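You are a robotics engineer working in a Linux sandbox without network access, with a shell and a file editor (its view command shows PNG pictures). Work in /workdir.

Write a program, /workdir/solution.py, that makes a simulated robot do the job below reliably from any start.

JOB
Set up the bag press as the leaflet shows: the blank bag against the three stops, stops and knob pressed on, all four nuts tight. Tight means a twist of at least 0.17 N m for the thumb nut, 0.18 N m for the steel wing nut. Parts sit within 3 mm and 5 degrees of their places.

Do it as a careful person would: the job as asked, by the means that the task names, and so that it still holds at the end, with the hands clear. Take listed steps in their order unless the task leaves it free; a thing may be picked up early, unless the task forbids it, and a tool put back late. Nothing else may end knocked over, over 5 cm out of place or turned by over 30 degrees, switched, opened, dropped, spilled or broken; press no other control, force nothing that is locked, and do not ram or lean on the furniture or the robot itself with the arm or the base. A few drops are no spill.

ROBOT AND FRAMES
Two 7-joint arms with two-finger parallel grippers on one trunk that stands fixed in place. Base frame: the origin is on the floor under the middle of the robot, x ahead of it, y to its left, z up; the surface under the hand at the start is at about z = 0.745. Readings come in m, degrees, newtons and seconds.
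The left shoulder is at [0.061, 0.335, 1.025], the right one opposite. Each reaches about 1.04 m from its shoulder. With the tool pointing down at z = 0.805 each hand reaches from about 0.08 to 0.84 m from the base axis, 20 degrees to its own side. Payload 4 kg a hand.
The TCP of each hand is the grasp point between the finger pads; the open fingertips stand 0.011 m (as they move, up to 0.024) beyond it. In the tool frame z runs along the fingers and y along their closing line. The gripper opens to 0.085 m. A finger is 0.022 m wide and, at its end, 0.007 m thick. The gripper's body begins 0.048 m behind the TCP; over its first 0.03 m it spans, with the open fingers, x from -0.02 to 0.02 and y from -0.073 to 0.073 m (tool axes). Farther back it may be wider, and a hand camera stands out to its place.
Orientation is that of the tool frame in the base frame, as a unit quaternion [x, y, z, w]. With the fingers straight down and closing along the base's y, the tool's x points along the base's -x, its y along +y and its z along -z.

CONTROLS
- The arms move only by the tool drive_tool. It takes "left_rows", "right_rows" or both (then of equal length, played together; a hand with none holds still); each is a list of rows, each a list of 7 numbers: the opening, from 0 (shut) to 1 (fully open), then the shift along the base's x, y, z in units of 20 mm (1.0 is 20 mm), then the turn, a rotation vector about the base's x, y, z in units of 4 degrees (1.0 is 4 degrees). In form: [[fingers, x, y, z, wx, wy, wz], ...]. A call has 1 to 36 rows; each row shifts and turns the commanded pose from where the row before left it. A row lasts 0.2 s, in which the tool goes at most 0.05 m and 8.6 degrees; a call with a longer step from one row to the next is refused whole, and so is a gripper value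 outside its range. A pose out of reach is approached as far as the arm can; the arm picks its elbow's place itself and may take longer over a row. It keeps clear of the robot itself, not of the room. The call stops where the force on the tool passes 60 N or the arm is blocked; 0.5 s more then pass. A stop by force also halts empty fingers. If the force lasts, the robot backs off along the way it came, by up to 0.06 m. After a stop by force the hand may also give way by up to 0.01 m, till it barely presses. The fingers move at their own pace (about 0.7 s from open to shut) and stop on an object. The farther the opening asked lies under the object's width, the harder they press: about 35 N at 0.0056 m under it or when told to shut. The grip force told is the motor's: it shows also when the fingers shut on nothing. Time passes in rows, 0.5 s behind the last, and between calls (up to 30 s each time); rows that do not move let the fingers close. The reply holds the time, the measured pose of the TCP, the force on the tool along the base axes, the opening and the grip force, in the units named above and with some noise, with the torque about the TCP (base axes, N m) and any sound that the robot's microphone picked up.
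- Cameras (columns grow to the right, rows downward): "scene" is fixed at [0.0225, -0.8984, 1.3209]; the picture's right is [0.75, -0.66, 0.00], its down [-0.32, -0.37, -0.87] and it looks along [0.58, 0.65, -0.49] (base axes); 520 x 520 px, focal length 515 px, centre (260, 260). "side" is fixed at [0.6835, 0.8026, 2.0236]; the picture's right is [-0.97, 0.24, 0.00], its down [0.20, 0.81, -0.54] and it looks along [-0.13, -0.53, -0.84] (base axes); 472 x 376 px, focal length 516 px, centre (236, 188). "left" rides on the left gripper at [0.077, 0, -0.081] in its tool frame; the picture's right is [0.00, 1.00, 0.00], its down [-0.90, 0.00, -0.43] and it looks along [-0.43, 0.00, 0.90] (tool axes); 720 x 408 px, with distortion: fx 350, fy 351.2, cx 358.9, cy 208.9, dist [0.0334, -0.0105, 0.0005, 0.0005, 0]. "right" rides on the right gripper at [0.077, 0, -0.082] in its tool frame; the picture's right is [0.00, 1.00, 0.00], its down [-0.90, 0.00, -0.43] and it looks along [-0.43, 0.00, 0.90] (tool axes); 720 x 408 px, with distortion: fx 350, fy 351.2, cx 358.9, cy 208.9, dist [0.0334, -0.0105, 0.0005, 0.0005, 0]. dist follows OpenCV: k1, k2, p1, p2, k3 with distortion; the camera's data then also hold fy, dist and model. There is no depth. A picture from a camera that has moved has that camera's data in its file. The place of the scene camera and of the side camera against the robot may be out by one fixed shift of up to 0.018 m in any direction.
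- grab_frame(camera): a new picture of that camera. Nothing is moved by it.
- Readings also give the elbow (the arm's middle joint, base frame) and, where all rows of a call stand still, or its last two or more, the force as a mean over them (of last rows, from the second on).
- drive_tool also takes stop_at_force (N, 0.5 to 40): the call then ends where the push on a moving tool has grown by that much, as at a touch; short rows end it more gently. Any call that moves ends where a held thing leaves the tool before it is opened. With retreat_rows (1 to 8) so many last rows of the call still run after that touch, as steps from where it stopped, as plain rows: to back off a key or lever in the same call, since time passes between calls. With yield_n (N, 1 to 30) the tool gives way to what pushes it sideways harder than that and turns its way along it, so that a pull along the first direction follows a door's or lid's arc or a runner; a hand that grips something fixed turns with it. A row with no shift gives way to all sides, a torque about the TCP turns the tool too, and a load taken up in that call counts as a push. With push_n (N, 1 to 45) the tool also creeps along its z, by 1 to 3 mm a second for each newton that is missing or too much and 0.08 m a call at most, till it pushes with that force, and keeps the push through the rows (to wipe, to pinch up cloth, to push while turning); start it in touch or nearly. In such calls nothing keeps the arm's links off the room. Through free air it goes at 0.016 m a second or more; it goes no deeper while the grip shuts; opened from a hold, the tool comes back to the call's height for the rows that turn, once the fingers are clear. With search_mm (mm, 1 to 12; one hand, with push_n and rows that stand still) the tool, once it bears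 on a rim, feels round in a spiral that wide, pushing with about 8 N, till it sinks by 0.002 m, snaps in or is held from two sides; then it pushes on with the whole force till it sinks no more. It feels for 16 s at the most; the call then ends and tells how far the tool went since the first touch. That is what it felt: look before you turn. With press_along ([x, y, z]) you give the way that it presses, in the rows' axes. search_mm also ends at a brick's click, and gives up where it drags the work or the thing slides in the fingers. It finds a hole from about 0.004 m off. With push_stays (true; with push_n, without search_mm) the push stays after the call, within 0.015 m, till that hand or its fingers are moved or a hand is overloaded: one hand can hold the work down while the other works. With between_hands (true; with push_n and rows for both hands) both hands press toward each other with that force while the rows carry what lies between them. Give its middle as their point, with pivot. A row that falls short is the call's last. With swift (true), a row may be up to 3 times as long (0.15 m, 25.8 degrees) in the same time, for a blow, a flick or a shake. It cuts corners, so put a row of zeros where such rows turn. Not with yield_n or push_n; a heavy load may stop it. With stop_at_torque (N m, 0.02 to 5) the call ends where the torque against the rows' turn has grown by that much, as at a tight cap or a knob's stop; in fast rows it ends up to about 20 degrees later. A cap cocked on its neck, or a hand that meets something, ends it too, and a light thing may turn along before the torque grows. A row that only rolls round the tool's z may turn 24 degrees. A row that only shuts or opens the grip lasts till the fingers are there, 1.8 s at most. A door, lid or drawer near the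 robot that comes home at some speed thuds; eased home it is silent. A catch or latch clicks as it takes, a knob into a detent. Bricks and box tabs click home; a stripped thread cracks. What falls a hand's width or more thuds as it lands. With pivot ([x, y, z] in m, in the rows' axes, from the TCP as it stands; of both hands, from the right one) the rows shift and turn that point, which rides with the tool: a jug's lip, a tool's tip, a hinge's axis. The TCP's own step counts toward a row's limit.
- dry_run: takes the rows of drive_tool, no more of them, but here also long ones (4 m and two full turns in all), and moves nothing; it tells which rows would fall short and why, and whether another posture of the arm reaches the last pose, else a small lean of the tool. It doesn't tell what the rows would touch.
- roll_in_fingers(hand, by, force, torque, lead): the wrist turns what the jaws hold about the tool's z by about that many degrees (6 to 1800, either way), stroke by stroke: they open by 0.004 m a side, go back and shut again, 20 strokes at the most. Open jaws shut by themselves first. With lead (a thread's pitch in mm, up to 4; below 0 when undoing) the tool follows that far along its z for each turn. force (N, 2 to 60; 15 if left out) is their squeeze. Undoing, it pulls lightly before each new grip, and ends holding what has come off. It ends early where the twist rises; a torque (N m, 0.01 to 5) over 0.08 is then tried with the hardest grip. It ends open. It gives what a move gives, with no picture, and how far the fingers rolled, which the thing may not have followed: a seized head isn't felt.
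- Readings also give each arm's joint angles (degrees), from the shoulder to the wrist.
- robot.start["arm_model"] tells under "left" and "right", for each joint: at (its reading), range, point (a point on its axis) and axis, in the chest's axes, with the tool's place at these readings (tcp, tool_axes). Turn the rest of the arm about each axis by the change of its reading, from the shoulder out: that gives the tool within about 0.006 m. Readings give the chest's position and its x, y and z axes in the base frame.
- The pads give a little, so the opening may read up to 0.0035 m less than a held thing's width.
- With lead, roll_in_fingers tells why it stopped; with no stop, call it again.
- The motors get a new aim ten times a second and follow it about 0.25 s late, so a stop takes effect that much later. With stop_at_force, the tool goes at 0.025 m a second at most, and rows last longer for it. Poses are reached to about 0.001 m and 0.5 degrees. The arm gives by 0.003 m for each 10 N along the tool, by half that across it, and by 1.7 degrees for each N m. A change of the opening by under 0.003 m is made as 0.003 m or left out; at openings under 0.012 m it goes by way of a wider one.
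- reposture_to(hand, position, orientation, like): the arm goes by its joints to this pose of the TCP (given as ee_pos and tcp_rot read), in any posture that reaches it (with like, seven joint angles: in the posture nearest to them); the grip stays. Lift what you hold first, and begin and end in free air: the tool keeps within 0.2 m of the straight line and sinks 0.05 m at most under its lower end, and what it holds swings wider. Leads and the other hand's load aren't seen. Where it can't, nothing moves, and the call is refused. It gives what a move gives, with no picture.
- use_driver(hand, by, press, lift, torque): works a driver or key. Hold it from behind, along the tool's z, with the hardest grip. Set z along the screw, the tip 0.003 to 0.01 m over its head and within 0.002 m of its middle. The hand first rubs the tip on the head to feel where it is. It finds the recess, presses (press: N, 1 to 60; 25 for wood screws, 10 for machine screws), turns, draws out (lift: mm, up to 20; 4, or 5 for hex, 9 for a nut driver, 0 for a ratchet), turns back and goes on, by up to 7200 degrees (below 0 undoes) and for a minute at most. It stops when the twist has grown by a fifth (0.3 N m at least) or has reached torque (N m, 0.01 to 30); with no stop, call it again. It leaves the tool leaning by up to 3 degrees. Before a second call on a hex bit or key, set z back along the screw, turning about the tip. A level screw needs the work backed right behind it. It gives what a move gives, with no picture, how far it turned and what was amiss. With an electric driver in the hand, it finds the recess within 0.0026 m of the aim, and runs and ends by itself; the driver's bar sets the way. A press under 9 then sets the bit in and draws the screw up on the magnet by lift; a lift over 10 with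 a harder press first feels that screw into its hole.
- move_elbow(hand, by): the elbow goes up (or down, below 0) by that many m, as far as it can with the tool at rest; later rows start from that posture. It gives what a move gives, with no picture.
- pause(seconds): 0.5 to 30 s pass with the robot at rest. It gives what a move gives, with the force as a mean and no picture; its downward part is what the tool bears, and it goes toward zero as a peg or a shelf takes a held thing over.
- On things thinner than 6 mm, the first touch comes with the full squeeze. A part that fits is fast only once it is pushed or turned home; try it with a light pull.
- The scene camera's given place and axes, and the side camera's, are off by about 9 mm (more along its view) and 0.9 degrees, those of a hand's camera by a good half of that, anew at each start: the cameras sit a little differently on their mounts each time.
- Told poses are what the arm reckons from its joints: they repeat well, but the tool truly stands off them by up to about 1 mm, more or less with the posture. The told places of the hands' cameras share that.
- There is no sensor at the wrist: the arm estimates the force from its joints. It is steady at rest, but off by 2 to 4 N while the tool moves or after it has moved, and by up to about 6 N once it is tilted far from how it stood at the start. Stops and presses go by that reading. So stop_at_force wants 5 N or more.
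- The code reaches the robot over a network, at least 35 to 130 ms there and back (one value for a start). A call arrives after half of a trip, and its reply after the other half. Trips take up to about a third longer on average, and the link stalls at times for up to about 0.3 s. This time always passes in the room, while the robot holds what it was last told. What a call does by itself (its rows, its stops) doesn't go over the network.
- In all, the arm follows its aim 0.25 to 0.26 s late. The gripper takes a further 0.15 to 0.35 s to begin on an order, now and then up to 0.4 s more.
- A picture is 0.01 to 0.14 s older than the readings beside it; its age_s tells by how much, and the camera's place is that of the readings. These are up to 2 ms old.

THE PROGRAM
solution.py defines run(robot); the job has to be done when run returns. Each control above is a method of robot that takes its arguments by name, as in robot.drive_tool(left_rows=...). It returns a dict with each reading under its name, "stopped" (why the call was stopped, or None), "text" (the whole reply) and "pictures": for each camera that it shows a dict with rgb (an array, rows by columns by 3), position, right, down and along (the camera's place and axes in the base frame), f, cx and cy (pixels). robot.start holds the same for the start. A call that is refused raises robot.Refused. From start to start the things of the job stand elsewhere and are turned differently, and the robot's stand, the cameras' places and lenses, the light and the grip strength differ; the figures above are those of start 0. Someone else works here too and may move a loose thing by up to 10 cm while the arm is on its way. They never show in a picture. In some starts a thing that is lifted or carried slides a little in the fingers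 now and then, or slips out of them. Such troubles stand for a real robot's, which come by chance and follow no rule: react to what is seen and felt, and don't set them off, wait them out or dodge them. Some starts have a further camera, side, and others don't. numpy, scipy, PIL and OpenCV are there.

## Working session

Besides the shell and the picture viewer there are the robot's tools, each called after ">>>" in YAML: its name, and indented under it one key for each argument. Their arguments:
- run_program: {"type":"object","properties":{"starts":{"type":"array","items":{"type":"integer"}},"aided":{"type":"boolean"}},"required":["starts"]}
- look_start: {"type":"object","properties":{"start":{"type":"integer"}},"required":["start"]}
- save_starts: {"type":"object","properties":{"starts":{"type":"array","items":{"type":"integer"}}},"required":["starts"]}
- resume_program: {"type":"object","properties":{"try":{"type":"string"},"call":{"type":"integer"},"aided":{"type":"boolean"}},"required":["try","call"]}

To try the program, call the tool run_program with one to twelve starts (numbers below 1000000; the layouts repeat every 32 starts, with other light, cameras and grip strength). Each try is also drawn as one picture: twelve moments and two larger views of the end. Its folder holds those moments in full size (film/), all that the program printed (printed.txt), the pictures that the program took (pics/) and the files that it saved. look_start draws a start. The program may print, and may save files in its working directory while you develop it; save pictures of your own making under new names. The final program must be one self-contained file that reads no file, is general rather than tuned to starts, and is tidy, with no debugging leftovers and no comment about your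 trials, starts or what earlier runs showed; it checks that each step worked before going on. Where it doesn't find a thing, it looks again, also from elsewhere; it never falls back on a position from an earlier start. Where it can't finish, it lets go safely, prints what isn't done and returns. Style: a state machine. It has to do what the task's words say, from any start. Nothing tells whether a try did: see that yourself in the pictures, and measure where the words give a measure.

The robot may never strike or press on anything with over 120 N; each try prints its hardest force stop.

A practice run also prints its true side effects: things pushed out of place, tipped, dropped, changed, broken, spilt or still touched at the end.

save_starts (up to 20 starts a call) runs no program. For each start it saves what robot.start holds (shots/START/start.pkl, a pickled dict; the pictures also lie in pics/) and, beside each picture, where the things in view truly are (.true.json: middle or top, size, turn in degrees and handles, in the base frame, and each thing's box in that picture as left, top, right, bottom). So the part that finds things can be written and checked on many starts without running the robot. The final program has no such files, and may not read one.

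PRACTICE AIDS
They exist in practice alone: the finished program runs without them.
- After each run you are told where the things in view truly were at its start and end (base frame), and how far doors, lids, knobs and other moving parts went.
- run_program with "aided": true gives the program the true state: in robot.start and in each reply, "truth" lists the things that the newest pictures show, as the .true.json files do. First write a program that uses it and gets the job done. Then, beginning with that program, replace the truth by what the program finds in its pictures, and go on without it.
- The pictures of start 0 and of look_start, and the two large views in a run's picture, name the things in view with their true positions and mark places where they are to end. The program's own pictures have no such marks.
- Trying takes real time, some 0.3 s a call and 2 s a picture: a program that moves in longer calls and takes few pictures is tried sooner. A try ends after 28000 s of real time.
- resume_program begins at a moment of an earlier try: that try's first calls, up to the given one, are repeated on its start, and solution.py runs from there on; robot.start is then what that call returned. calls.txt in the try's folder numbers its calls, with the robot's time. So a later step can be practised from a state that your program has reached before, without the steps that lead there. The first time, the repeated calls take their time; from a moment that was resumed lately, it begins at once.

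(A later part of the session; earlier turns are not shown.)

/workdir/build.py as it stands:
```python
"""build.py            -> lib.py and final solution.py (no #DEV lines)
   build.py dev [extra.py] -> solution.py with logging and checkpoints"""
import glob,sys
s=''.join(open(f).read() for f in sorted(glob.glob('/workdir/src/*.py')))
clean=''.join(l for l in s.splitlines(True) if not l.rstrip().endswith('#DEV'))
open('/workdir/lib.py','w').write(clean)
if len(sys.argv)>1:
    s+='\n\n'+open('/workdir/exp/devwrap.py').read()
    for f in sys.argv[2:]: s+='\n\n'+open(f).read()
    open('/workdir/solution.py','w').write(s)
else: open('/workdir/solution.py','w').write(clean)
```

```bash
cd /workdir && cat src/f_world.py
```

```text
# ---------------------------------------------------------------- what is known of the bench

RESTING, FREE = (6, 6, 0.8, 0.7, 0.7, 15), (6, 6, 5, 15, 15, 15)
FAINT, DOUBTFUL, LIKELY, SURE = 0.4, 0.6, 0.76, 0.85
BENCH, BAG_CORNER = (-570, 570, -215, 380), (-480, -180, 20, 290)
BENCH_FRONT = -0.306
STANDING = Pose((0, 0, 0.061), turn(X, 93))


def best(things):
    return max(things, key=lambda thing: thing.rating, default=None)


def nearest_resting(kind, pose):
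    """The resting that is most like this pose, and the thing's own direction that points up in it."""
    ways = [(resting, same.R.T @ resting.R[2]) for resting in kind.restings for same in kind.same]
    return min(ways, key=lambda way: angle_between(way[1], pose.R[2]))


class World:
    """The things found so far, each where it was last seen."""

    def __init__(self):
        self.things, self.hunches = [], []
        self.plate = self.mat = None

    def all(self, *kinds):
        return [thing for thing in self.things if thing.kind in kinds]

    def one(self, kind):
        return self.plate if kind is PLATE else self.all(kind)[0]

    def loose(self, *kinds):
        return [thing for thing in self.all(*kinds) if not thing.base]

    def others(self, *things):
        return [thing for thing in self.things if thing not in things]

    def forget(self, *things):
        self.things = self.others(*things)

    def without(self, *things):
        world = copy.copy(self)
        world.forget(*things)
        return world

    def riders(self, base):
        """The base with all that is fitted to it."""
        return [base] + [rider for thing in self.things if thing.base is base for rider in self.riders(thing)]

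    def shift(self, base, motion):
        for thing in self.riders(base):
            thing.pose = motion @ thing.pose

    def missing(self, kind):
        return len(self.all(kind)) < kind.count

    def open_hunches(self):
        """The unclear patches that could be a part that is still missing."""
        return [hunch for hunch in self.hunches if any(map(self.missing, hunch[1]))]

    def area(self, x0, x1, y0, y1, z, cell):
        """A chart of this part of the bench, given in mm in the plate's frame."""
        corners = self.plate.pose(box(x0, x1, y0, y1, 0, 0) * MM)
        return Chart(corners.min(0), corners.max(0), z, cell)

    def ground(self, points, *but):
        """The height of the bench, the mat, the plate or the screen under the points."""
        level = np.full(len(points), BENCH_LEVEL)
        for surface in (self.mat, self.plate):
            inside = (np.abs(surface.pose.inv(points)[:, :2]) < surface.shape.corners[:, :2].max(0)).all(1)
            level[inside] = surface.pose.p[2]
        for screen in self.all(SCREEN):
            if screen not in but and screen.pose.tilt < 5:
                beyond_mesh = (np.abs(screen.pose.inv(points)[:, :2]) - (0.08, 0.075)).max(1)
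                level = np.where(beyond_mesh < 0.02, screen.pose.p[2] + 0.02 * (beyond_mesh > 0), level)
        return level

    def levels(self, place, reach):
        """The heights on which a thing near this place may lie."""
        return sorted(set(self.ground(place + lathe([(0, 0), (reach, 0)], sides=8))))

    def dress(self, views, *but, flat=False):
        """The views, knowing of all things but these; with `flat`, the lying bag and screen count as ground."""
        surfaces = [(thing, 0) for thing in (self.mat, self.plate) if thing]
        surfaces += [(thing, height * MM) for kind, height in ((BAG, 1), (SCREEN, 0.5), (SCREEN, 20))
                     for thing in self.all(kind) if flat and thing.pose.tilt < 5]
        return [view.among(self.others(*but) + [self.plate] * flat, surfaces) for view in views]

    def overlap(self, thing, *but):
        """The share of the thing that would lie inside other things."""
        points = thing.pose(thing.shape.points)
        inside = points[:, 2] < self.ground(points, thing, *but) - 4 * MM
        for other in self.others(thing, *but):
            if np.linalg.norm(other.place - thing.place) < other.shape.radius + thing.shape.radius:
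                inside |= other.shape.contains(other.pose.inv(points), -0.5 * MM)
        return inside.mean()

    def clearance(self, boxes, pose, *but, enough=0.02):
        """How far these boxes stay from the ground and from all things but these."""
        corners, back = pose(box_corners(boxes)), pose.inv
        gap = min(enough, (corners[:, 2] - self.ground(corners, *self.all(SCREEN))).min())
        things = [self.plate] + self.others(*but)
        roughly = box_gaps(back([thing.place for thing in things]), boxes) - [thing.shape.radius for thing in things]
        for thing in itertools.compress(things, roughly < gap):
            gap = min(gap, box_gaps((back @ thing.pose)(thing.shape.points), boxes).min(),
                      thing.shape.gaps(thing.pose.inv(corners)).min())
        return gap

    def has_room(self, thing, pose):
        """Whether the thing could stand here, on one level and clear of all else."""
        return (np.ptp(self.ground(pose(thing.shape.corners), thing)) < MM
                and self.clearance(thing.shape.boxes, pose.raised(0.02), thing) > 6 * MM
                and self.overlap(Thing(thing.kind, pose), thing) == 0)

    def nearest_obstacle(self, thing):
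        """The loose part that crowds this one most, or None."""
        def room(other):
            points = other.pose(other.shape.points)
            apart = np.linalg.norm(points[:, :2] - thing.place[:2], axis=1) - (points[:, 2] - thing.place[2])
            return apart.min() + 0.03 * other.troubles

        return min((other for other in self.loose(SQUEEGEE, BAR, *SMALL_KINDS) if other is not thing and room(other) < 0.08),
                   key=room, default=None)

    def free_spots(self, thing, wishes, highest=PLATE_LEVEL):
        """For each wished place, a level spot near it with room for the thing."""
        chart = self.area(*BENCH, 0, 5 * MM)
        level = self.ground(chart.grid.reshape(-1, 3), *self.all(SCREEN)).reshape(chart.shape).astype(np.float32)
        free = ((cv2.dilate(level, None) == cv2.erode(level, None)) & (level > MAT_LEVEL - MM) & (level < highest + MM)).astype(np.uint8)
        for other in self.others(thing):
            for piece in other.shape.pieces:
                cells = (other.pose(piece)[:, :2] - chart.low) / chart.cell
                cv2.fillConvexPoly(free, cv2.convexHull(np.round(cells[:, ::-1]).astype(np.int32)), 0)
        room = cv2.distanceTransform(free, cv2.DIST_L2, 3) * chart.cell - min(thing.shape.radius, 0.05)
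        costs = [np.linalg.norm(chart.grid[..., :2] - wish[:2], axis=2) / 0.1 + 3 * ramp(room, 0.06, 0.01) + 9 * (room < 0.01)
                 for wish in wishes]
        cells = {np.unravel_index(cost.argmin(), chart.shape) for cost in costs}
        return [np.r_[chart.grid[cell][:2], level[cell]] for cell in sorted(cells)]

    # ------------------------------------------------------------ small parts

    def likeliest(self, sightings):
        """The sightings in order: first the one that is best borne out, explains most, and lies as things do."""
        most = max(thing.evidence for thing in sightings) + 1

        def likelihood(thing):
            resting, up = nearest_resting(thing.kind, thing.pose)
            on_a_step = len(self.levels(thing.place, thing.shape.radius)) > 1
            propped = ramp(angle_between(up, thing.pose.R[2]), 2, 6) * (0.03 if on_a_step else 0.1)
            return (thing.rating + 0.3 * np.log((thing.evidence + 1) / most) + 0.08 * (resting is thing.kind.restings[0])
                    - propped - self.overlap(thing))

        return sorted(sightings, key=likelihood, reverse=True)

    def settle(self, thing, eye):
        """Slides the thing along the line of sight till it touches the ground; pictures tell its distance least well."""
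        up = nearest_resting(thing.kind, thing.pose)[1]
        if angle_between(up, thing.pose.R[2]) < 4 and thing.kind in SMALL_KINDS:
            thing.pose = thing.pose.turned(Rotation.align_vectors([Z], [thing.pose.R @ up])[0].as_matrix(), thing.place)
        points = thing.pose(thing.shape.points)
        gaps = [(points[:, 2] - self.ground(points + shift, thing)).min() for shift in lathe([(0, 0), (2 * MM, 0)], sides=4)]
        gap, sight = min(gaps, key=abs), unit(eye - thing.place)
        if abs(gap) < 5 * MM:
            thing.pose = thing.pose.shifted(-gap * sight / sight[2])

    def identify(self, views, kinds, place, thorough=False, hints=()):
        """The small part of one of these kinds that best explains what shows at this place."""
        views = nearest_views(views, place, 3)
        kinds = [kind for kind in kinds if self.missing(kind) or self.loose(kind)]
        if not views:
            return None
        levels = self.levels(place, 0.015)

        def guesses(ways, count):
            ranked = {kind: silhouette_guesses(views, kind, place, ways(kind)) for kind in kinds}
            most = max(found[0][0] for found in ranked.values())
            return [(kind, pose) for kind in kinds for cover, pose in ranked[kind][:count] if cover >= min(0.6 * most, most)]

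        found = [sighting(views, kind, fit(views[:2], kind.shape, pose, RESTING, (5, 3, 2)))
                 for kind, pose in guesses(lambda kind: [way.raised(z) for way in kind.restings for z in levels], 14)]
        found += [sighting(views, thing.kind, fit(views, thing.shape, thing.pose, RESTING)) for thing in hints]
        found = self.likeliest(found)[:4]
        if len(views) > 1 and found[0].rating > 0.4:
            found += [sighting(views, thing.kind, fit(views, thing.shape, thing.pose, FREE, (5, 4, 3, 2, 2))) for thing in found]
            if thorough and best(found).rating < 1:
                found += [sighting(views, kind, fit(views, kind.shape, pose, FREE, (8, 6, 4, 3, 2, 2)))
                          for kind, pose in guesses(lambda kind: [way.raised(levels[0]) for way in kind.leanings(24)], 40)]
        if len(views) > 1 and thorough and best(found).rating < SURE:
            found += [sighting(views, kind, fit(views, kind.shape, pose, FREE)) for kind in kinds
                      for pose in edge_guesses(views, kind.shape, place, [way.raised(levels[0]) for way in kind.leanings(14)])[:50]]
        return self.likeliest(found)[0]

    def patches(self, views, tones, levels):
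        """Patches of these colours on things of about these heights: (tone, place), the clearest first."""
        found = [patch for level in levels for patch in colour_patches(views, self.area(*BENCH, level + 8 * MM, 1.5 * MM), tones)
                 if level == levels[np.abs(np.subtract(levels, self.ground(patch[2][None]))).argmin()]]
        return [(tone, np.r_[place[:2], self.ground(place[None])[0] + 8 * MM]) for _, tone, place in sorted(found, key=lambda patch: -patch[0])]

    def spot_small_parts(self, views, kinds, anywhere=False, near=None):
        """Adds the missing parts of these kinds that the views clearly show; unclear patches become hunches.

        The clearest patches are tried first, or those nearest to a given place.
        """
        levels, patience = ((MAT_LEVEL, PLATE_LEVEL, PLATE_LEVEL + 0.022), 30) if anywhere else ((MAT_LEVEL,), 12)
        tried = [hunch[1:] for hunch in self.hunches]
        patches = self.patches(self.dress(views, flat=anywhere), sorted({kind.tone for kind in kinds}), levels)
        for tone, place in patches if near is None else sorted(patches, key=lambda patch: np.linalg.norm(patch[1] - near)):
            alike = lookalikes(tone)
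            taken = any(np.linalg.norm((thing.place - place)[:2]) < thing.shape.radius for thing in self.all(*SMALL_KINDS))
            again = any(alike == kinds_tried and np.linalg.norm((place - there)[:2]) < 0.012 for kinds_tried, there in tried)
            printed = not anywhere and any((np.abs(screen.pose.inv(place)[:2]) < 0.1).all() for screen in self.all(SCREEN))
            if taken or again or printed or not patience or not any(self.missing(kind) for kind in alike if kind in kinds):
                continue
            tried.append((alike, place))
            thing = self.identify(self.dress(views, flat=anywhere), alike, place)
            if not (thing and self.admit(thing, SURE)):
                self.hunches.append((thing.rating - 0.05 * len(self.hunches) if thing else 0.0, alike, place))
                patience -= 1

    def admit(self, thing, least):
        """Adds a sighting that is good enough; if there are then too many of its kind, the worst one goes."""
        if thing.rating < least or self.overlap(thing) > 0.2 or self.mat.pose.inv(thing.place)[1] < BENCH_FRONT:
            return False
        self.things.append(thing)
        self.forget(*sorted(self.all(thing.kind), key=lambda other: (bool(other.base), other.rating))[:-thing.kind.count])
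        return True

    # ------------------------------------------------------------ large things

    def sight(self, views, kind, pose, slack):
        """A sighting of a large thing near this pose."""
        near = clearest_views(self.dress(views), kind.shape, pose, 4 if kind.shape.radius < 0.2 else len(views))
        return sighting(near, kind, fit(near, kind.shape, pose, slack, (12, 8) * (slack is FREE) + (8, 5, 3, 2, 2)))

    def sight_large(self, views, kind, restings, area, yaws, count=5):
        """Sightings of a large thing that rests in one of these ways within the area."""
        found = []
        for resting in restings:
            points = resting(kind.shape.points)
            lengths = np.array([np.sum(np.abs(points[:, 2] - z) < 2 * MM) for z in points[:, 2]])
            height = points[lengths > 0.5 * lengths.max(), 2].max()
            middle = resting.inv(points[np.abs(points[:, 2] - height) < 2 * MM].mean(0))
            for pose in outline_candidates(self.dress(views), kind.shape, resting, height, area, yaws, count):
                for flip in (0, 180) if np.ptp(yaws) > 150 and kind is not SCREEN else (0,):
                    found.append(self.sight(views, kind, pose.turned(turn(Z, flip), pose(middle)), (8, 8, 0.3, 0.7, 0.7, 3)))
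        return found

    def pin_score(self, views, screen, pose):
        """How well the views show the screen's pin where this pose puts it."""
        pin = Shape(SCREEN_PINS, step=0.7)
        views = clearest_views(self.dress(views, screen), pin, pose, 4)
        return edge_score(views, pin, fit(views, pin, pose, (1, 1, 0.3, 0.01, 0.01, 0.01), (3, 2)))

    def spot_large(self, views, kind, area=BENCH, all_ways=False, hints=()):
        """Adds this large loose thing if the views show it within the area."""
        restings = kind.restings if kind is SQUEEGEE or all_ways and kind is not SCREEN else kind.restings[:1]
        yaws = range(0, 180, 2 if kind.shape.radius > 0.1 else 4)
        chart = self.area(*area, MAT_LEVEL, 2.5 * MM)
        if kind is BAG:
            yaw = round(self.plate.pose.yaw)
            found = self.sight_large(views, BAG, [STANDING], chart, range(yaw - 30, yaw + 31, 2))
            found += [self.sight(views, BAG, best(found).pose @ placed(x * MM), RESTING) for x in (-24, -12, 12, 24)]
        else:
            found = self.sight_large([view.among([self.plate]) for view in views], kind, restings, chart, yaws)
        for rise in (-0.009, 0, 0.01, 0.02) * all_ways:
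            found += self.sight_large(views, kind, restings, self.area(-250, 250, -150, 150, PLATE_LEVEL + rise, 2.5 * MM), yaws, 2)
        hints = [*hints, *(thing.pose for thing in sorted(found, key=lambda thing: -thing.rating)[:8 * all_ways])]
        found += [self.sight(views, kind, pose, slack) for pose in hints for slack in (RESTING, FREE)]
        thing = best(thing for thing in found if self.overlap(thing) < 0.15)
        if not thing or thing.rating < DOUBTFUL + 0.1 * (kind is BAR):
            return None
        if kind is SCREEN:
            thing.pose = max((thing.pose @ way for way in TWO_WAYS), key=lambda pose: self.pin_score(views, thing, pose))
        if kind is BAG and thing.pose.tilt > 60:
            self.things.append(Thing(BAG_STAND, placed(*thing.pose((0, -0.05, 0))[:2], MAT_LEVEL, thing.pose.yaw)))
        self.things.append(thing)
        return thing

    def spot_again(self, views, thing):
        """Looks for the thing at its last place, and then all round; tells whether it shows, else it is forgotten."""
        self.forget(thing, *self.all(BAG_STAND) * (thing.kind is BAG and thing.pose.tilt > 60))
        if thing.kind in SMALL_KINDS:
            least = np.clip(thing.rating - 0.08, DOUBTFUL, LIKELY) if thing.rating else SURE
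            seen = self.spot_at(views, lookalikes(thing.kind.tone), thing.place, least, [thing])
            if not seen:
                known, self.hunches = list(self.things), []
                self.spot_small_parts(views, [thing.kind], True, thing.place)
                seen = next(iter(self.others(*known)), None)
        else:
            x, y, _ = self.plate.pose.inv(thing.place) / MM
            area = BAG_CORNER if thing.kind is BAG else (x - 120, x + 120, y - 120, y + 120)
            seen = self.spot_large(views, thing.kind, area, thing.troubles > 0, [thing.pose])
        if seen and seen.kind is thing.kind:
            thing.pose, thing.rating = seen.pose, seen.rating
            self.things = self.others(seen) + [thing]
        return thing in self.things

    def spot_at(self, views, kinds, place, least, hints=()):
        """Adds the small part that close views show at this place, if they show it so well, and returns it.

        Where its edges are well borne out, less is asked of its colour: steel takes on that of its surroundings.
        """
        views = self.dress(views, flat=True)
        thing = self.identify(views, kinds, place, True, hints)
        if thing:
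            least -= 0.12 * (edge_score(views, thing.shape, thing.pose) > 0.56)
            self.settle(thing, np.mean([view.pose.p for view in views], 0))
        return thing if thing and self.admit(thing, least) else None

    def spot_plate(self, views):
        """Finds the plate roughly, by cameras that are not calibrated yet; for now, all the room behind it counts as taken."""
        middle = colour_peak(views, "green", Chart((0.1, -0.6), (1.1, 0.6), PLATE_LEVEL, 6 * MM), 0.29)
        plate = best(self.sight_large(views, PLATE, [placed(z=PLATE_THICKNESS)],
                                      Chart(middle - 0.05, middle + 0.05, MAT_LEVEL, 3 * MM), range(-120, -59, 2)))
        if plate and plate.rating > FAINT:
            self.plate = Thing(PLATE, placed(*plate.pose.p[:2], PLATE_LEVEL, plate.pose.yaw))
            self.mat = Thing(MAT, self.plate.pose.raised(-PLATE_THICKNESS))
            self.things = [Thing(EASEL, self.mat.pose @ placed(x, 0.17)) for x in (-0.05, 0.05)]

    def plate_near(self, views, pose):
        """A sighting of the plate within a few centimetres of this pose."""
        near = clearest_views(views, PLATE_SHAPE, pose, 6)
        pose = fit(near, PLATE_SHAPE, pose, (15, 15, 0.05, 0.005, 0.005, 2), (14, 8, 5, 3))
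        pose = slid_onto_edges(near, [PLATE_SHAPE, PINS_SHAPE], pose, 0.027)
        pose = fit(views, WHOLE_PLATE_SHAPE, pose, (2, 2, 0.05, 0.005, 0.005, 0.5), (3, 2, 2))
        return sighting(near, PLATE, placed(*pose.p[:2], PLATE_LEVEL, pose.yaw))

    def track_plate(self, views):
        """Finds where the plate has been shifted to; what is fitted to it has gone along."""
        yaw, middle = round(self.plate.pose.yaw), self.plate.pose.p[:2]
        found = [self.plate_near(self.dress(views, *self.all(PINS)), self.plate.pose)]
        if found[0].rating < SURE:
            views = self.dress(views, *self.riders(self.plate))
            chart = Chart(middle - 0.12, middle + 0.12, MAT_LEVEL, 3 * MM)
            found += [self.plate_near(views, pose) for pose in
                      outline_candidates(views, PLATE_SHAPE, placed(z=PLATE_THICKNESS), PLATE_THICKNESS, chart, range(yaw - 20, yaw + 21, 2), 3)]
        seen = best(found)
        log("plate", (seen.pose.p - self.plate.pose.p) / MM, seen.pose.yaw - self.plate.pose.yaw, [it.rating for it in found])  #DEV
        if seen.rating > DOUBTFUL:
            self.shift(self.plate, seen.pose @ self.plate.pose.inv)

    def track_stops(self, views):
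        """Puts the plate where the three stops on it show."""
        views = self.dress(views, *self.all(STOP, PINS, BAG))
        pose = slid_onto_edges(views, [THREE_STOPS_SHAPE], self.plate.pose, 0.01)
        pose = fit(views, THREE_STOPS_SHAPE, pose, (3, 3, 0.3, 0.01, 0.01, 1), (5, 3, 2, 2))
        self.shift(self.plate, placed(*pose.p[:2], PLATE_LEVEL, pose.yaw) @ self.plate.pose.inv)

    def spot_fixtures(self, views):
        """Finds the plate exactly, the mat under it and the leaflet's easel behind it."""
        self.things = []
        self.plate.pose = self.plate_near(views, self.plate.pose).pose
        yaw = round(self.plate.pose.yaw)
        mat = best(self.sight_large(views, MAT, [placed(z=MAT_THICKNESS)],
                                    self.area(-200, 200, -150, 200, BENCH_LEVEL, 3 * MM), range(yaw - 6, yaw + 7), 3))
        self.mat.pose = placed(*mat.pose.p[:2], MAT_LEVEL, mat.pose.yaw)
        feet = outline_candidates(views, LEAFLET_SHAPE, Pose(), 3 * MM, self.area(-250, 250, 165, 330, MAT_LEVEL, 2.5 * MM),
                                  np.arange(yaw - 8, yaw + 8, 0.5), 3)
        near = clearest_views(views, LEAFLET_SHAPE, feet[0], 8)
        leaflet = best(sighting(near, LEAFLET, fit(near, LEAFLET_SHAPE, foot @ placed(x * MM), (10, 5, 0.3, 0.1, 0.1, 1), (12, 6, 3)))
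                       for foot in feet for x in range(-60, 61, 12))
        self.things = [Thing(PINS, self.plate.pose), Thing(EASEL, leaflet.pose)]
        self.things[0].base = self.plate
        return min(mat.rating, leaflet.rating) > DOUBTFUL

    def spot_loose_things(self, views, kinds, all_ways=False, near=None):
        """Adds what is missing of these kinds, the large ones first."""
        for kind in kinds:
            if kind not in SMALL_KINDS and self.missing(kind):
                self.spot_large(views, kind, BAG_CORNER if kind is BAG else BENCH, all_ways)
        if any(self.missing(kind) for kind in kinds if kind in SMALL_KINDS):
            self.spot_small_parts(views, [kind for kind in kinds if kind in SMALL_KINDS], all_ways, near)
```

```bash
cd /workdir && cat tmp/lags.py; cat tmp/ed.py; cat conf.sh; cat exp/devwrap.py; ls runs | tail -30
```

```text
import glob,re,numpy as np,sys
T=[];W=[]
for f in sorted(glob.glob('runs/0[45]*/log.txt')):
    L=open(f).read().split('\n'); cur=None
    for l in L:
        m=re.match(r'(\w+) (.*?) ?#(\d+)',l)
        if m:
            cur=None
            if m[1]=='screw_thumb_nut': cur=dict(f=f[5:17],call=m[3],lags=[],n=0); T.append(cur)
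            if m[1]=='screw_wing_nut': cur=dict(f=f[5:17],call=m[3],lags=[],n=0,tw=[],stops=0); W.append(cur)
            continue
        if cur is None: continue
        if 'strokes' in l: cur['s']=l.split()[1:]
        m=re.search(r'(MISS|stroke [-\d. ]+) ?\[([-\d. e]+)\]',l)
        if m: cur['lags'].append(np.hypot(*map(float,m[2].split()[:2])))
        if 'stroke ' in l: cur['n']+=1
        if 'torque grew' in l: cur['stops']+=1
        if 'twist' in l and 'tw' in cur: cur['tw'].append(float(l.split()[-1]))
        if 'TROUBLE' in l: cur['tr']=l.strip()
print(len(T),np.percentile([max(t['lags']) for t in T if t['lags']],[10,50,75,90,95,99]))
for t in T:
    if t['lags'] and max(t['lags'])>2.8 or 'tr' in t: print(t['f'],t['call'],t.get('s'),t['n'],round(max(t['lags'],default=0),1),t.get('tr'))
print(len(W),np.percentile([max(t['lags']) for t in W if t['lags']],[10,50,75,90,95,99]))
for t in W: print(t['f'],t['call'],t.get('s'),t['n'],t['stops'],round(max(t['lags'],default=0),1),t['tw'][-5:],t.get('tr',''))
def sub(f,a,b,n=1):
    f='/workdir/src/'+f; s=open(f).read(); assert s.count(a)==n,(f,a,s.count(a)); open(f,'w').write(s.replace(a,b))
def between(f,a,b,new):
    f='/workdir/src/'+f; s=open(f).read(); assert s.count(a)==1,(f,a,s.count(a)); i=s.index(a); j=s.index(b,i+1) if b else len(s); open(f,'w').write(s[:i]+new+s[j:])
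#!/bin/bash
# conf.sh RUN CALL 'extra json' [hook]
printf '{"resume":["/workdir/runs/%s/ck_%04d.pkl"],%s}' $1 $2 "$3" > /workdir/tmp/conf.json; cd /workdir; ls runs/$1/ck_$(printf %04d $2).pkl; python3 build.py dev $4
import pickle,os,sys,json,time,io,traceback
_log=open('log.txt','w'); _S={'n':0,'t':0.0,'pic':0,'t0':time.time()}
def _f(x):
    if isinstance(x,np.ndarray): return '['+' '.join(_f(float(v)) for v in x.ravel())+']'
    if isinstance(x,(float,np.floating)): return f'{x:.1f}' if abs(x)>=2 else f'{x:.3f}'.rstrip('0').rstrip('.') or '0'
    if isinstance(x,(tuple,list)): return '('+' '.join(_f(v) for v in x)+')'
    return str(x).replace('\n',' / ').replace('; the commanded pose is now the measured one','').replace('it sank and bears again, or is held from two sides','sank')
def log(*a): _log.write('   '+' '.join(_f(x) for x in a)+'\n'); _log.flush()
def log_miss(arm):
    if distance(arm.aim,arm.pose)>3.5*MM:
        t=arm.reply['text']; log('MISS',(arm.pose.p-arm.aim.p)/MM,rotation_vector(arm.pose.R@arm.aim.R.T),arm.force,t[t.index('chest axes'):].partition('\n')[2][:300])
def log_world(w):
    for t in w.things: log('  ',t.kind.name,w.plate.pose.inv(t.place)/MM,t.pose.yaw,t.pose.tilt,t.rating)
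    log('plate',w.plate.pose.p,w.plate.pose.yaw,'hunches',[(r,k[0].tone,w.plate.pose.inv(p)[:2]/MM) for r,k,p in w.hunches])
def log_transfer(t):
    a,b=t.start@t.take,t.goal@t.hold
    log('transfer',t.arm.side,'final' if t.final else 'ROUGH' if t.rough else 'STAGE',t.cost,'w',t.width/MM,'pick',a.p,*yaw_and_lean(a.R),'put',b.p,*yaw_and_lean(b.R))
def show(tag,view,*pairs):
    uv=view.project(pairs[0][1](pairs[0][0].corners)); lo=np.maximum(uv.min(0)-40,0).astype(int); hi=np.minimum(uv.max(0)+40,view.size).astype(int)
    if (hi<=lo+2).any(): lo,hi=np.zeros(2,int),view.size
    s=400/max(hi-lo); im=cv2.resize(np.ascontiguousarray(view.rgb[lo[1]:hi[1],lo[0]:hi[0],::-1]),None,fx=s,fy=s,interpolation=cv2.INTER_CUBIC)
    for sh,po in pairs:
        for p in shown_edges(view,sh,po)[2]: cv2.circle(im,tuple(np.round(((p-lo+0.5)*s-0.5)*8).astype(int)),8,(255,0,255),-1,cv2.LINE_AA,3)
    _S['pic']+=1; cv2.imwrite(f"v{_S['pic']:03d}_{tag}.jpg",im); log('pic',_S['pic'])if 0 else None
def snap(tag,arm):
    for cam in ('scene',arm.side):
        _S['pic']+=1; cv2.imwrite(f"v{_S['pic']:03d}_{tag}_{cam}.jpg",arm.robot.grab_frame(camera=cam)['pictures'][cam]['rgb'][:,:,::-1])
class _Counting:
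    def __init__(s,r): s._r=r; s.start=r.start; s.Refused=r.Refused
    def __getattr__(s,name):
        def call(**kw):
            try: reply=getattr(s._r,name)(**kw)
            except s.Refused as e: log('REFUSED',name,str(e)[:300]); raise
            _S['n']+=1; _S['t']=reply.get('t',_S['t']); text=reply.get('text') or ''
            if name in('move_elbow','reposture_to'): log(name,kw.get('by'))
            if not reply.get('stopped') and ('measured one' in text or 'push_n' in kw): log('TEXT',[l for l in text.split('\n') if not l.startswith(('left','right','chest','t:'))])
            if 'heard' in text: log('HEARD',text[text.index('heard'):].split('\n')[0])
            if reply.get('stopped') and not ({'stop_at_force','push_n','stop_at_torque'}&set(kw) and 'limit' not in reply['stopped'] and 'left' not in reply['stopped'][30:]): log('STOPPED',reply['stopped'][:250])
            return reply
        return call
_KINDS={k.name:k for k in list(globals().values()) if isinstance(k,Kind)}
_CLS={c.__name__:c for c in (Pose,Thing,World,Arm,Step,Transfer)}
def _pack(o,memo):
    if isinstance(o,Kind): return ('@kind',o.name)
    if isinstance(o,(Shape,_Counting)): return None
    if type(o).__name__ in _CLS:
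        if id(o) not in memo: memo[id(o)]={'@cls':type(o).__name__}; memo[id(o)].update({k:_pack(v,memo) for k,v in vars(o).items() if k not in('reply','pins')})
        return memo[id(o)]
    if isinstance(o,(list,tuple)): return type(o)(_pack(v,memo) for v in o)
    return o
def _unpack(o,memo):
    if isinstance(o,tuple) and o and isinstance(o[0],str) and o[0]=='@kind': return _KINDS[o[1]]
    if isinstance(o,dict) and '@cls' in o:
        if id(o) not in memo:
            x=memo[id(o)]=object.__new__(_CLS[o['@cls']]); vars(x).update({k:_unpack(v,memo) for k,v in o.items() if k!='@cls'})
            if isinstance(x,Thing): x.shape=x.kind.shape
        return memo[id(o)]
    if isinstance(o,(list,tuple)): return type(o)(_unpack(v,memo) for v in o)
    return o
def _wrap(name,f):
    def state(self):
        if name in('choose','fasten','carry','seat','check','align_bag'):
            memo={}; pickle.dump((name,{k:_pack(v,memo) for k,v in vars(self).items()}),open(f"ck_{_S['n']:04d}.pkl",'wb'))
        _log.write(f"{name} {self.steps[0].kind.name if self.steps else ''} #{_S['n']} t{_S['t']:.0f} v{_S['pic']+1} {self.arm.side if self.arm else ''}\n"); _log.flush()
        if name=='choose' and len(self.steps)<=CONF.get('until',-1): return None
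        if time.time()-_S['t0']>CONF.get('real',3600): log('OUT OF TIME'); return None
        try: return f(self)
        except Trouble as e:
            log('TROUBLE',e); _S['troubles']=_S.get('troubles',0)+1
            if _S['troubles']>=CONF.get('troubles',99): return None
            raise
    return state
for _n in 'find_plate survey choose follow_hunch search search_nearby inspect plan sight_bar grasp carry set_down seat lay_bag fasten press screw_thumb_nut screw_wing_nut align_bag nudge_bag check recheck_bag track_plate recover give_up finish'.split():
    setattr(Job,_n,_wrap(_n,getattr(Job,_n)))
CONF=json.load(open('/workdir/tmp/conf.json')); HOOK=None
def run(robot):
    r=_Counting(robot); t0=time.time()
    if robot.start['t']>1 and CONF.get('resume'):
        found=[]
        for ck in CONF['resume']:
            name,d=pickle.load(open(ck,'rb'))
            found.append((sum(np.linalg.norm(a['pose']['p']-np.array(robot.start[a['side']+'_ee_pos'])) for a in d['arms']) if 'left_ee_pos' in robot.start else 0,ck,name,d))
        _,ck,name,d=min(found,key=lambda f:f[0]); memo={}
        job=object.__new__(Job); vars(job).update({k:_unpack(v,memo) for k,v in d.items()}); job.robot=r; _S['n']=int(ck[-8:-4]); log('resumed',ck)
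        for a in job.arms: a.robot=r; a.reply=robot.start; 'left_ee_pos' in robot.start and setattr(a,'joints',np.array(robot.start[a.side+'_joint angles']))
        if 'left_ee_pos' not in robot.start:
            rep=r.pause(seconds=.5)
            for a in job.arms: a.read(rep)
        fresh=leaflet_steps(); fresh=fresh[len(fresh)-len(job.steps):]
        job.steps=fresh if not CONF.get('keep_steps') else job.steps
        first=getattr(job,CONF.get('state') or name)
    else: job=Job(r); first=job.find_plate
    if CONF.get('only'): job.steps=[s for s in job.steps if s.kind.name in CONF['only']]
    try:
        if HOOK: first=HOOK(job) or first
        if first!='end': job.run(first)
    except Exception: log(traceback.format_exc()); raise
    finally: print('left',len(job.steps),'t',round(_S['t']),'real',round(time.time()-t0),'calls',_S['n'])
048_start285
049_start285
050_start285
051_start285
052_start285
053_start320
053_start323
053_start324
053_start330
053_start331
053_start332
053_start333
054_start320
055_start334
055_start335
055_start336
055_start337
055_start338
055_start339
055_start340
056_start336
057_start363
057_start366
057_start367
057_start368
057_start371
057_start372
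057_start375
058_start371
059_start371
```

```bash
cd /workdir && cut -c1-220 runs/058_start371/printed.txt | head -50; echo; cut -c1-220 runs/059_start371/printed.txt | head -40; ./py tmp/lags.py | tail -75 | cut -c1-170
```

```text
(10, 0, 20, 12) 0 [0, 0] 1 [(149, np.float64(0.15), np.float64(0.7), 20, 21), (22, np.float64(0.56), np.float64(3.4), 21, 22), 'across']
(9, 9, 20, 12) 0 [0, 0] 2 [(156, np.float64(0.59), np.float64(2.4), 15, 20), (144, np.float64(0.45), np.float64(2.9), 22, 22)]
(9, 9, 17, 12) 0 [0, 0] 2 [(141, np.float64(0.71), np.float64(1.0), 17, 20), (137, np.float64(0.8), np.float64(1.1), 19, 20)]
(10, 0, 20, 12) 45 [0, 0] 2 [(149, np.float64(0.05), np.float64(3.8), 15, 22), (125, np.float64(0.58), np.float64(2.8), 20, 22), (120, np.float64(0.59), np.float64(2.7), 22, 23)]
(9, 9, 20, 12) 45 [0, 0] 2 [(153, np.float64(-0.02), np.float64(2.0), 20, 21), (139, np.float64(0.67), np.float64(4.7), 19, 23), (127, np.float64(0.53), np.float64(6.5), 22, 24)]
(9, 9, 17, 12) 45 [0, 0] 2 [(157, np.float64(0.68), np.float64(1.4), 15, 20), (141, np.float64(0.68), np.float64(3.4), 18, 20)]
(10, 0, 20, 12) 90 [0, 0] 2 [(157, np.float64(0.03), np.float64(1.2), 19, 21), (130, np.float64(0.76), np.float64(1.8), 17, 22), (119, np.float64(0.89), np.float64(1.8), 22, 24)]
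(9, 9, 20, 12) 90 [0, 0] 2 [(154, np.float64(0.66), np.float64(2.1), 16, 21), (135, np.float64(0.66), np.float64(3.2), 17, 21)]
(9, 9, 17, 12) 90 [0, 0] 2 [(151, np.float64(0.05), np.float64(1.4), 15, 27), (143, np.float64(0.6), np.float64(0.8), 18, 18), (130, np.float64(0.76), np.float64(0.3), 19, 20)]
(10, 0, 20, 12) 135 [0, 0] 2 [(152, np.float64(0.47), np.float64(0.8), 19, 21), (149, np.float64(0.69), np.float64(0.8), 18, 18)]
(9, 9, 20, 12) 135 [0, 0] 2 [(144, np.float64(0.67), np.float64(2.1), 14, 21), (129, np.float64(0.52), np.float64(1.2), 21, 27)]
(9, 9, 17, 12) 135 [0, 0] 2 [(144, np.float64(0.46), np.float64(1.2), 16, 19), (131, np.float64(0.74), np.float64(0.4), 18, 20)]
(10, 0, 20, 12) 0 [1.5, 0] 2 [(145, np.float64(0.62), np.float64(1.5), 17, 22), (127, np.float64(0.61), np.float64(2.9), 22, 22)]
(9, 9, 20, 12) 0 [1.5, 0] 2 [(145, np.float64(0.44), np.float64(2.7), 18, 23), (120, np.float64(0.6), np.float64(6.0), 26, 26)]
(9, 9, 17, 12) 0 [1.5, 0] 2 [(152, np.float64(0.56), np.float64(1.3), 18, 26), (139, np.float64(0.6), np.float64(1.9), 18, 20)]
(10, 0, 20, 12) 90 [0, 1.5] 1 [(152, np.float64(-0.02), np.float64(0.7), 20, 21), (108, np.float64(0.03), np.float64(3.8), 20, 20), (132, np.float64(0.81), np.float64(2.5), 17, 23)]
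(9, 9, 20, 12) 90 [0, 1.5] 2 [(160, np.float64(0.46), np.float64(1.2), 20, 21), (138, np.float64(0.69), np.float64(0.9), 17, 22)]
(9, 9, 17, 12) 90 [0, 1.5] 2 [(150, np.float64(0.74), np.float64(1.0), 16, 20), (132, np.float64(0.95), np.float64(2.0), 16, 18)]
trouble the arm found no way
trouble the arm found no way
trouble the arm found no way
trouble the arm found no way
trouble the arm found no way
trouble the arm found no way
left 1 t 1861 real 1230 calls 978

(9, 9, 17, 12) 45 [1.5, 1.5] 2 [(160, 0.22, 2.8, 16, 18), (146, 0.67, 2.2, 19, 20), (143, 0.67, 2.2, 19, 20)]
(10, 4, 17, 12) 45 [1.5, 1.5] 2 [(151, 0.5, 2.3, 17, 21), (140, 0.76, 1.6, 18, 20)]
(9, 6, 16, 12) 45 [1.5, 1.5] 2 [(148, 0.57, 2.0, 17, 24), (145, 0.65, 2.1, 18, 18)]
(9, 6, 17, 0) 45 [1.5, 1.5] 2 [(160, 0.43, 1.9, 17, 18), (147, 0.57, 2.3, 14, 18)]
(9, 9, 17, 12) 45 [-1.5, -1.5] 2 [(156, 0.16, 2.7, 16, 19), (150, 0.77, 4.2, 16, 16), (141, 0.74, 3.1, 20, 20)]
(10, 4, 17, 12) 45 [-1.5, -1.5] 2 [(148, 0.54, 2.6, 17, 20), (134, 0.62, 5.5, 18, 26)]
(9, 6, 16, 12) 45 [-1.5, -1.5] 0 [(145, 0.19, 5.2, 9, 18)]
(9, 6, 17, 0) 45 [-1.5, -1.5] 2 [(146, 0.47, 3.2, 14, 19), (125, 0.68, 3.8, 17, 20)]
(9, 9, 17, 12) 20 [-1.5, 1.5] 0 [(148, 0.45, 2.3, 15, 18), (115, 0.17, 7.4, 16, 17)]
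(10, 4, 17, 12) 20 [-1.5, 1.5] 2 [(150, 0.29, 2.4, 15, 20), (139, 0.74, 3.5, 18, 20)]
(9, 6, 16, 12) 20 [-1.5, 1.5] 2 [(156, 0.51, 0.7, 17, 17), (145, 0.7, 1.7, 18, 19)]
(9, 6, 17, 0) 20 [-1.5, 1.5] 2 [(143, 0.58, 0.7, 14, 19), (135, 0.87, 1.9, 18, 19)]
(9, 9, 17, 12) 110 [1.5, -1.5] 2 [(150, 0.11, 0.5, 16, 20), (136, 0.64, 1.0, 14, 19), (115, 0.78, 0.6, 17, 20)]
(10, 4, 17, 12) 110 [1.5, -1.5] 1 [(147, 0.82, 1.6, 16, 21), (120, -0.01, 4.8, 16, 17), (128, 0.83, 4.7, 18, 19)]
(9, 6, 16, 12) 110 [1.5, -1.5] 2 [(132, 0.86, 1.4, 15, 25), (122, 0.96, 0.8, 18, 19)]
(9, 6, 17, 0) 110 [1.5, -1.5] 2 [(155, 0.48, 0.2, 16, 18), (150, 0.63, 0.3, 18, 18)]
(9, 9, 17, 12) 70 [-2, 0] 2 [(151, 0.37, 4.1, 16, 19), (127, 0.5, 6.3, 21, 23)]
(10, 4, 17, 12) 70 [-2, 0] 2 [(148, 0.49, 3.0, 15, 20), (145, 0.59, 3.2, 20, 20)]
(9, 6, 16, 12) 70 [-2, 0] 2 [(153, 0.69, 2.3, 15, 19), (126, 0.47, 6.3, 19, 22)]
(9, 6, 17, 0) 70 [-2, 0] 2 [(142, 0.53, 1.4, 18, 26), (130, 0.45, 1.5, 18, 23)]
(9, 9, 17, 12) -20 [0, -2] 2 [(151, 0.5, 2.2, 14, 19), (143, 0.79, 1.6, 16, 25)]
(10, 4, 17, 12) -20 [0, -2] 2 [(151, 0.63, 3.1, 15, 17), (134, 0.93, 1.4, 17, 19)]
(9, 6, 16, 12) -20 [0, -2] 2 [(161, 0.49, 2.7, 14, 14), (150, 0.75, 2.7, 17, 17)]
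(9, 6, 17, 0) -20 [0, -2] 2 [(142, 0.55, 2.0, 19, 19), (129, 0.77, 1.7, 17, 18)]
left 1 t 1858 real 1322 calls 1003
53 [0.71109346 1.08716604 1.42677959 2.69617698 3.05138751 6.00521798]
040_start302 332 ['left', '-10', '58.2', '-21.8', '5.3'] 28 3.2 None
042_start321 443 ['right', '0', '177.1', '-142.9', '4.7'] 7 3.0 None
053_start320 335 ['left', '0', '129.5', '-10.5', '4.6'] 17 4.1 None
055_start334 388 ['left', '-10', '58.2', '-21.8', '5.8'] 28 2.9 None
055_start336 385 ['left', '-16', '54.3', '-25.7', '4.5'] 27 8.1 None
65 [ 0.58817422  1.15707778  3.18904374  7.58410097  9.58611273 14.63777077]
040_start291 701 ['right', '0', '191.6', '-128.4', '6.5'] 13 2 0.8 [0.03, 0.03, 0.02, 0.62, 0.82] 
040_start291 814 ['right', '0', '183.2', '-136.8', '6.8'] 13 2 1.6 [0.14, 0.07, 0.07, 0.47, 0.38] 
040_start292 1046 ['right', '0', '192.4', '-127.6', '4.1'] 13 2 3.9 [0.04, 0.02, 0.03, 0.54, 0.61] 
040_start292 1155 ['right', '0', '182.4', '-137.6', '6.5'] 13 2 0.8 [0.03, 0.0, 0.02, 0.58, 0.67] 
040_start298 629 ['right', '4', '195.0', '-125.0', '5.6'] 13 2 0.9 [0.03, 0.02, 0.03, 0.55, 0.67] 
040_start298 738 ['right', '0', '187.1', '-132.9', '5.6'] 13 2 1.1 [-0.06, -0.02, 0.01, 0.51, 0.65] 
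040_start299 786 ['right', '8', '184.3', '-135.7', '6.7'] 13 2 1.2 [0.04, 0.02, 0.03, 0.77, 0.51] 
040_start299 912 ['right', '4', '176.2', '-143.8', '6.4'] 14 2 0.9 [0.02, 0.02, 0.05, 0.55, 0.88] 
040_start302 817 ['left', '4', '143.0', '-177.0', '6.2'] 14 2 1.1 [0.01, 0.01, 0.03, 0.48, 0.52] 
040_start302 917 ['right', '12', '186.9', '-133.1', '6.4'] 14 3 6.9 [0.07, 0.02, 0.13, 0.37, 0.6] 
040_start303 842 ['right', '12', '187.6', '-132.4', '6.1'] 15 4 13.6 [0.07, 0.57, 0.15, 0.63, 0.68] 
040_start303 970 ['right', '4', '179.9', '-140.1', '6.4'] 15 3 0.7 [0.0, 0.02, 0.04, 0.71, 1.08] 
040_start319 644 ['right', '0', '193.8', '-126.2', '5.9'] 13 2 0.7 [0.02, 0.02, 0.01, 0.48, 0.41] 
040_start319 737 ['right', '0', '184.9', '-135.1', '5.8'] 13 2 1.8 [-0.23, -0.14, 0.02, 0.48, 0.82] 
042_start321 649 ['right', '0', '191.5', '-128.5', '4.2'] 13 2 2.4 [0.02, 0.07, 0.03, 0.33, 0.55] 
042_start321 761 ['right', '0', '183.1', '-136.9', '5.5'] 13 2 0.9 [0.03, 0.02, 0.03, 0.72, 0.51] 
042_start325 611 ['right', '0', '187.7', '-132.3', '6.0'] 15 5 1.0 [0.03, 0.44, 0.04, 0.84, 0.84] 
042_start325 761 ['right', '0', '178.7', '-141.3', '4.9'] 15 3 0.6 [-0.01, 0.04, 0.01, 0.86, 0.62] 
042_start326 923 ['right', '0', '191.3', '-128.7', '9.0'] 13 2 1.9 [-0.02, -0.06, -0.07, 0.43, 0.49] 
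042_start326 1032 ['right', '0', '182.9', '-137.1', '6.6'] 13 2 0.8 [0.01, 0.02, 0.01, 0.69, 0.79] 
042_start327 671 ['right', '4', '195.0', '-125.0', '6.1'] 15 4 0.8 [0.01, 0.55, 0.24, 0.47, 0.38] 
042_start327 804 ['right', '0', '187.1', '-132.9', '6.4'] 13 2 0.5 [0.04, 0.02, 0.04, 0.47, 0.33] 
042_start328 742 ['right', '0', '193.7', '-126.3', '6.5'] 13 2 0.4 [0.04, 0.01, 0.03, 0.43, 0.68] 
042_start328 891 ['right', '0', '184.8', '-135.2', '6.7'] 13 2 0.6 [-0.03, 0.01, 0.03, 0.45, 0.54] 
042_start329 704 ['right', '0', '191.5', '-128.5', '6.9'] 13 2 0.5 [0.02, 0.02, 0.02, 0.55, 0.99] 
042_start329 833 ['right', '0', '183.0', '-137.0', '5.4'] 13 2 0.7 [0.04, 0.03, 0.03, 0.52, 0.6] 
053_start320 838 ['left', '0', '134.1', '-185.9', '6.2'] 14 2 0.5 [0.02, 0.01, 0.03, 0.74, 0.44] 
053_start323 622 ['right', '0', '191.6', '-128.4', '5.8'] 15 4 2.7 [0.07, 0.02, 0.02, 0.98, 0.93] 
053_start323 752 ['right', '0', '183.4', '-136.6', '9.0'] 29 1 1.2 [0.01, 0.0, -0.01, -0.09, -0.07] TROUBLE it does not get tight
053_start323 1198 ['right', '0', '183.1', '-136.9', '5.8'] 14 3 0.9 [-0.02, 0.15, 0.02, 0.7, 0.73] 
053_start324 683 ['right', '0', '192.6', '-127.4', '6.0'] 14 3 4.7 [0.03, 0.04, 0.09, 0.48, 0.64] 
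053_start324 803 ['right', '0', '182.4', '-137.6', '6.7'] 13 2 2.2 [-0.15, 0.03, 0.02, 0.35, 0.54] 
053_start330 606 ['right', '4', '194.9', '-125.1', '6.8'] 14 3 1.2 [0.02, -0.01, -0.06, 0.56, 0.66] 
053_start330 728 ['right', '0', '187.0', '-133.0', '6.7'] 13 2 0.6 [0.03, 0.03, 0.03, 0.6, 0.7] 
053_start331 793 ['right', '8', '184.3', '-135.7', '6.6'] 16 4 2.7 [0.49, 0.15, 0.0, 0.36, 0.32] 
053_start331 957 ['right', '4', '176.1', '-143.9', '6.4'] 14 2 1.8 [0.03, 0.01, 0.03, 0.37, 0.43] 
053_start332 679 ['right', '0', '191.5', '-128.5', '6.4'] 14 3 0.7 [0.03, 0.03, 0.02, 0.48, 1.04] 
053_start333 636 ['right', '0', '187.9', '-132.1', '6.8'] 13 2 0.9 [0.01, 0.03, 0.02, 0.34, 0.78] 
053_start333 752 ['right', '0', '178.9', '-141.1', '6.9'] 14 2 0.8 [0.05, 0.01, -0.01, 0.33, 0.46] 
054_start320 832 ['right', '4', '189.6', '-130.4', '5.9'] 13 2 1.1 [-0.06, 0.09, 0.0, 0.41, 0.71] 
054_start320 975 ['right', '0', '181.4', '-138.6', '6.4'] 13 3 1.1 [0.01, 0.04, 0.04, 0.46, 0.46] 
055_start334 913 ['left', '4', '143.1', '-176.9', '6.6'] 14 2 0.5 [0.03, 0.03, 0.02, 0.45, 0.81] 
055_start334 1012 ['right', '12', '187.0', '-133.0', '6.4'] 23 11 8.7 [0.04, 0.08, -0.18, -0.15, -0.01] TROUBLE the wings lie across the fingers
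055_start334 1187 ['left', '12', '134.8', '-185.2', '0'] 2 2 3.7 [0.58, 0.48] 
055_start335 812 ['right', '12', '187.7', '-132.3', '6.3'] 19 8 8.1 [0.46, 0.24, 0.04, 0.33, 0.76] 
055_start337 713 ['left', '0', '137.8', '-182.2', '6.6'] 14 2 1.5 [0.0, -0.07, 0.02, 0.45, 0.61] 
055_start337 843 ['right', '0', '185.1', '-134.9', '6.9'] 15 4 1.1 [0.01, 0.31, 0.24, 0.37, 0.79] 
055_start338 652 ['right', '0', '185.9', '-134.1', '6.9'] 14 3 1.2 [-0.01, 0.13, -0.09, 0.62, 0.5] 
055_start338 771 ['right', '0', '177.3', '-142.7', '6.6'] 15 3 0.6 [0.02, 0.02, 0.25, 0.75, 0.87] 
055_start339 617 ['right', '0', '197.3', '-122.7', '5.0'] 13 2 3.2 [0.03, 0.03, 0.02, 0.39, 0.57] 
055_start339 728 ['right', '0', '189.1', '-130.9', '6.5'] 13 2 1.2 [0.02, 0.03, 0.02, 0.37, 0.37] 
055_start340 616 ['right', '0', '200.5', '-119.5', '6.4'] 13 2 0.7 [0.03, 0.04, 0.03, 0.33, 0.33] 
055_start340 729 ['right', '0', '193.0', '-127.0', '6.3'] 13 2 1.1 [0.02, 0.01, 0.03, 0.5, 0.54] 
057_start363 305 ['right', '12', '184.3', '-135.7', '5.7'] 13 2 3.2 [-0.03, 0.0, 0.09, 0.0, 0.15] TROUBLE the wings lie across the fingers
057_start363 394 ['right', '12', '184.2', '-135.8', '0.307'] 2 2 4.7 [0.45, 0.52] 
057_start363 450 ['right', '12', '176.2', '-143.8', '5.9'] 25 3 12.4 [0.01, 0.04, 0.06, 0.01, 0.06] TROUBLE it does not get tight
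057_start368 303 ['left', '12', '139.6', '-180.4', '5.9'] 14 2 1.3 [0.06, 0.01, 0.01, 0.77, 0.76] 
057_start368 430 ['right', '12', '183.6', '-136.4', '6.5'] 26 5 9.7 [0.03, 0.02, -0.02, -0.04, 0.01] TROUBLE it does not get tight
057_start368 587 ['right', '12', '182.5', '-137.5', '0.444'] 3 3 6.1 [0.2, 0.53, 0.56] 
057_start371 261 ['right', '12', '197.3', '-122.7', '6.8'] 13 2 6.0 [0.04, -0.01, 0.02, 0.72, 0.53] 
057_start371 376 ['right', '12', '189.3', '-130.7', '6.4'] 13 0 9.3 [-0.01, 0.05, 0.02, 0.12, 0.29] TROUBLE the wings lie across the fingers
057_start371 459 ['right', '12', '188.5', '-131.5', '0'] 2 2 4.0 [0.43, 0.5] 
057_start372 331 ['right', '12', '200.6', '-119.4', '4.3'] 21 3 16.4 [-0.04, 0.0, 0.0, -0.01, -0.02] TROUBLE it does not get tight
057_start375 304 ['right', '12', '180.8', '-139.2', '6.1'] 13 2 1.8 [-0.01, 0.05, -0.02, 0.27, 0.57] 
057_start375 412 ['right', '12', '172.3', '-147.7', '6.0'] 14 2 2.7 [0.07, 0.04, -0.04, 0.35, 0.37] 
```

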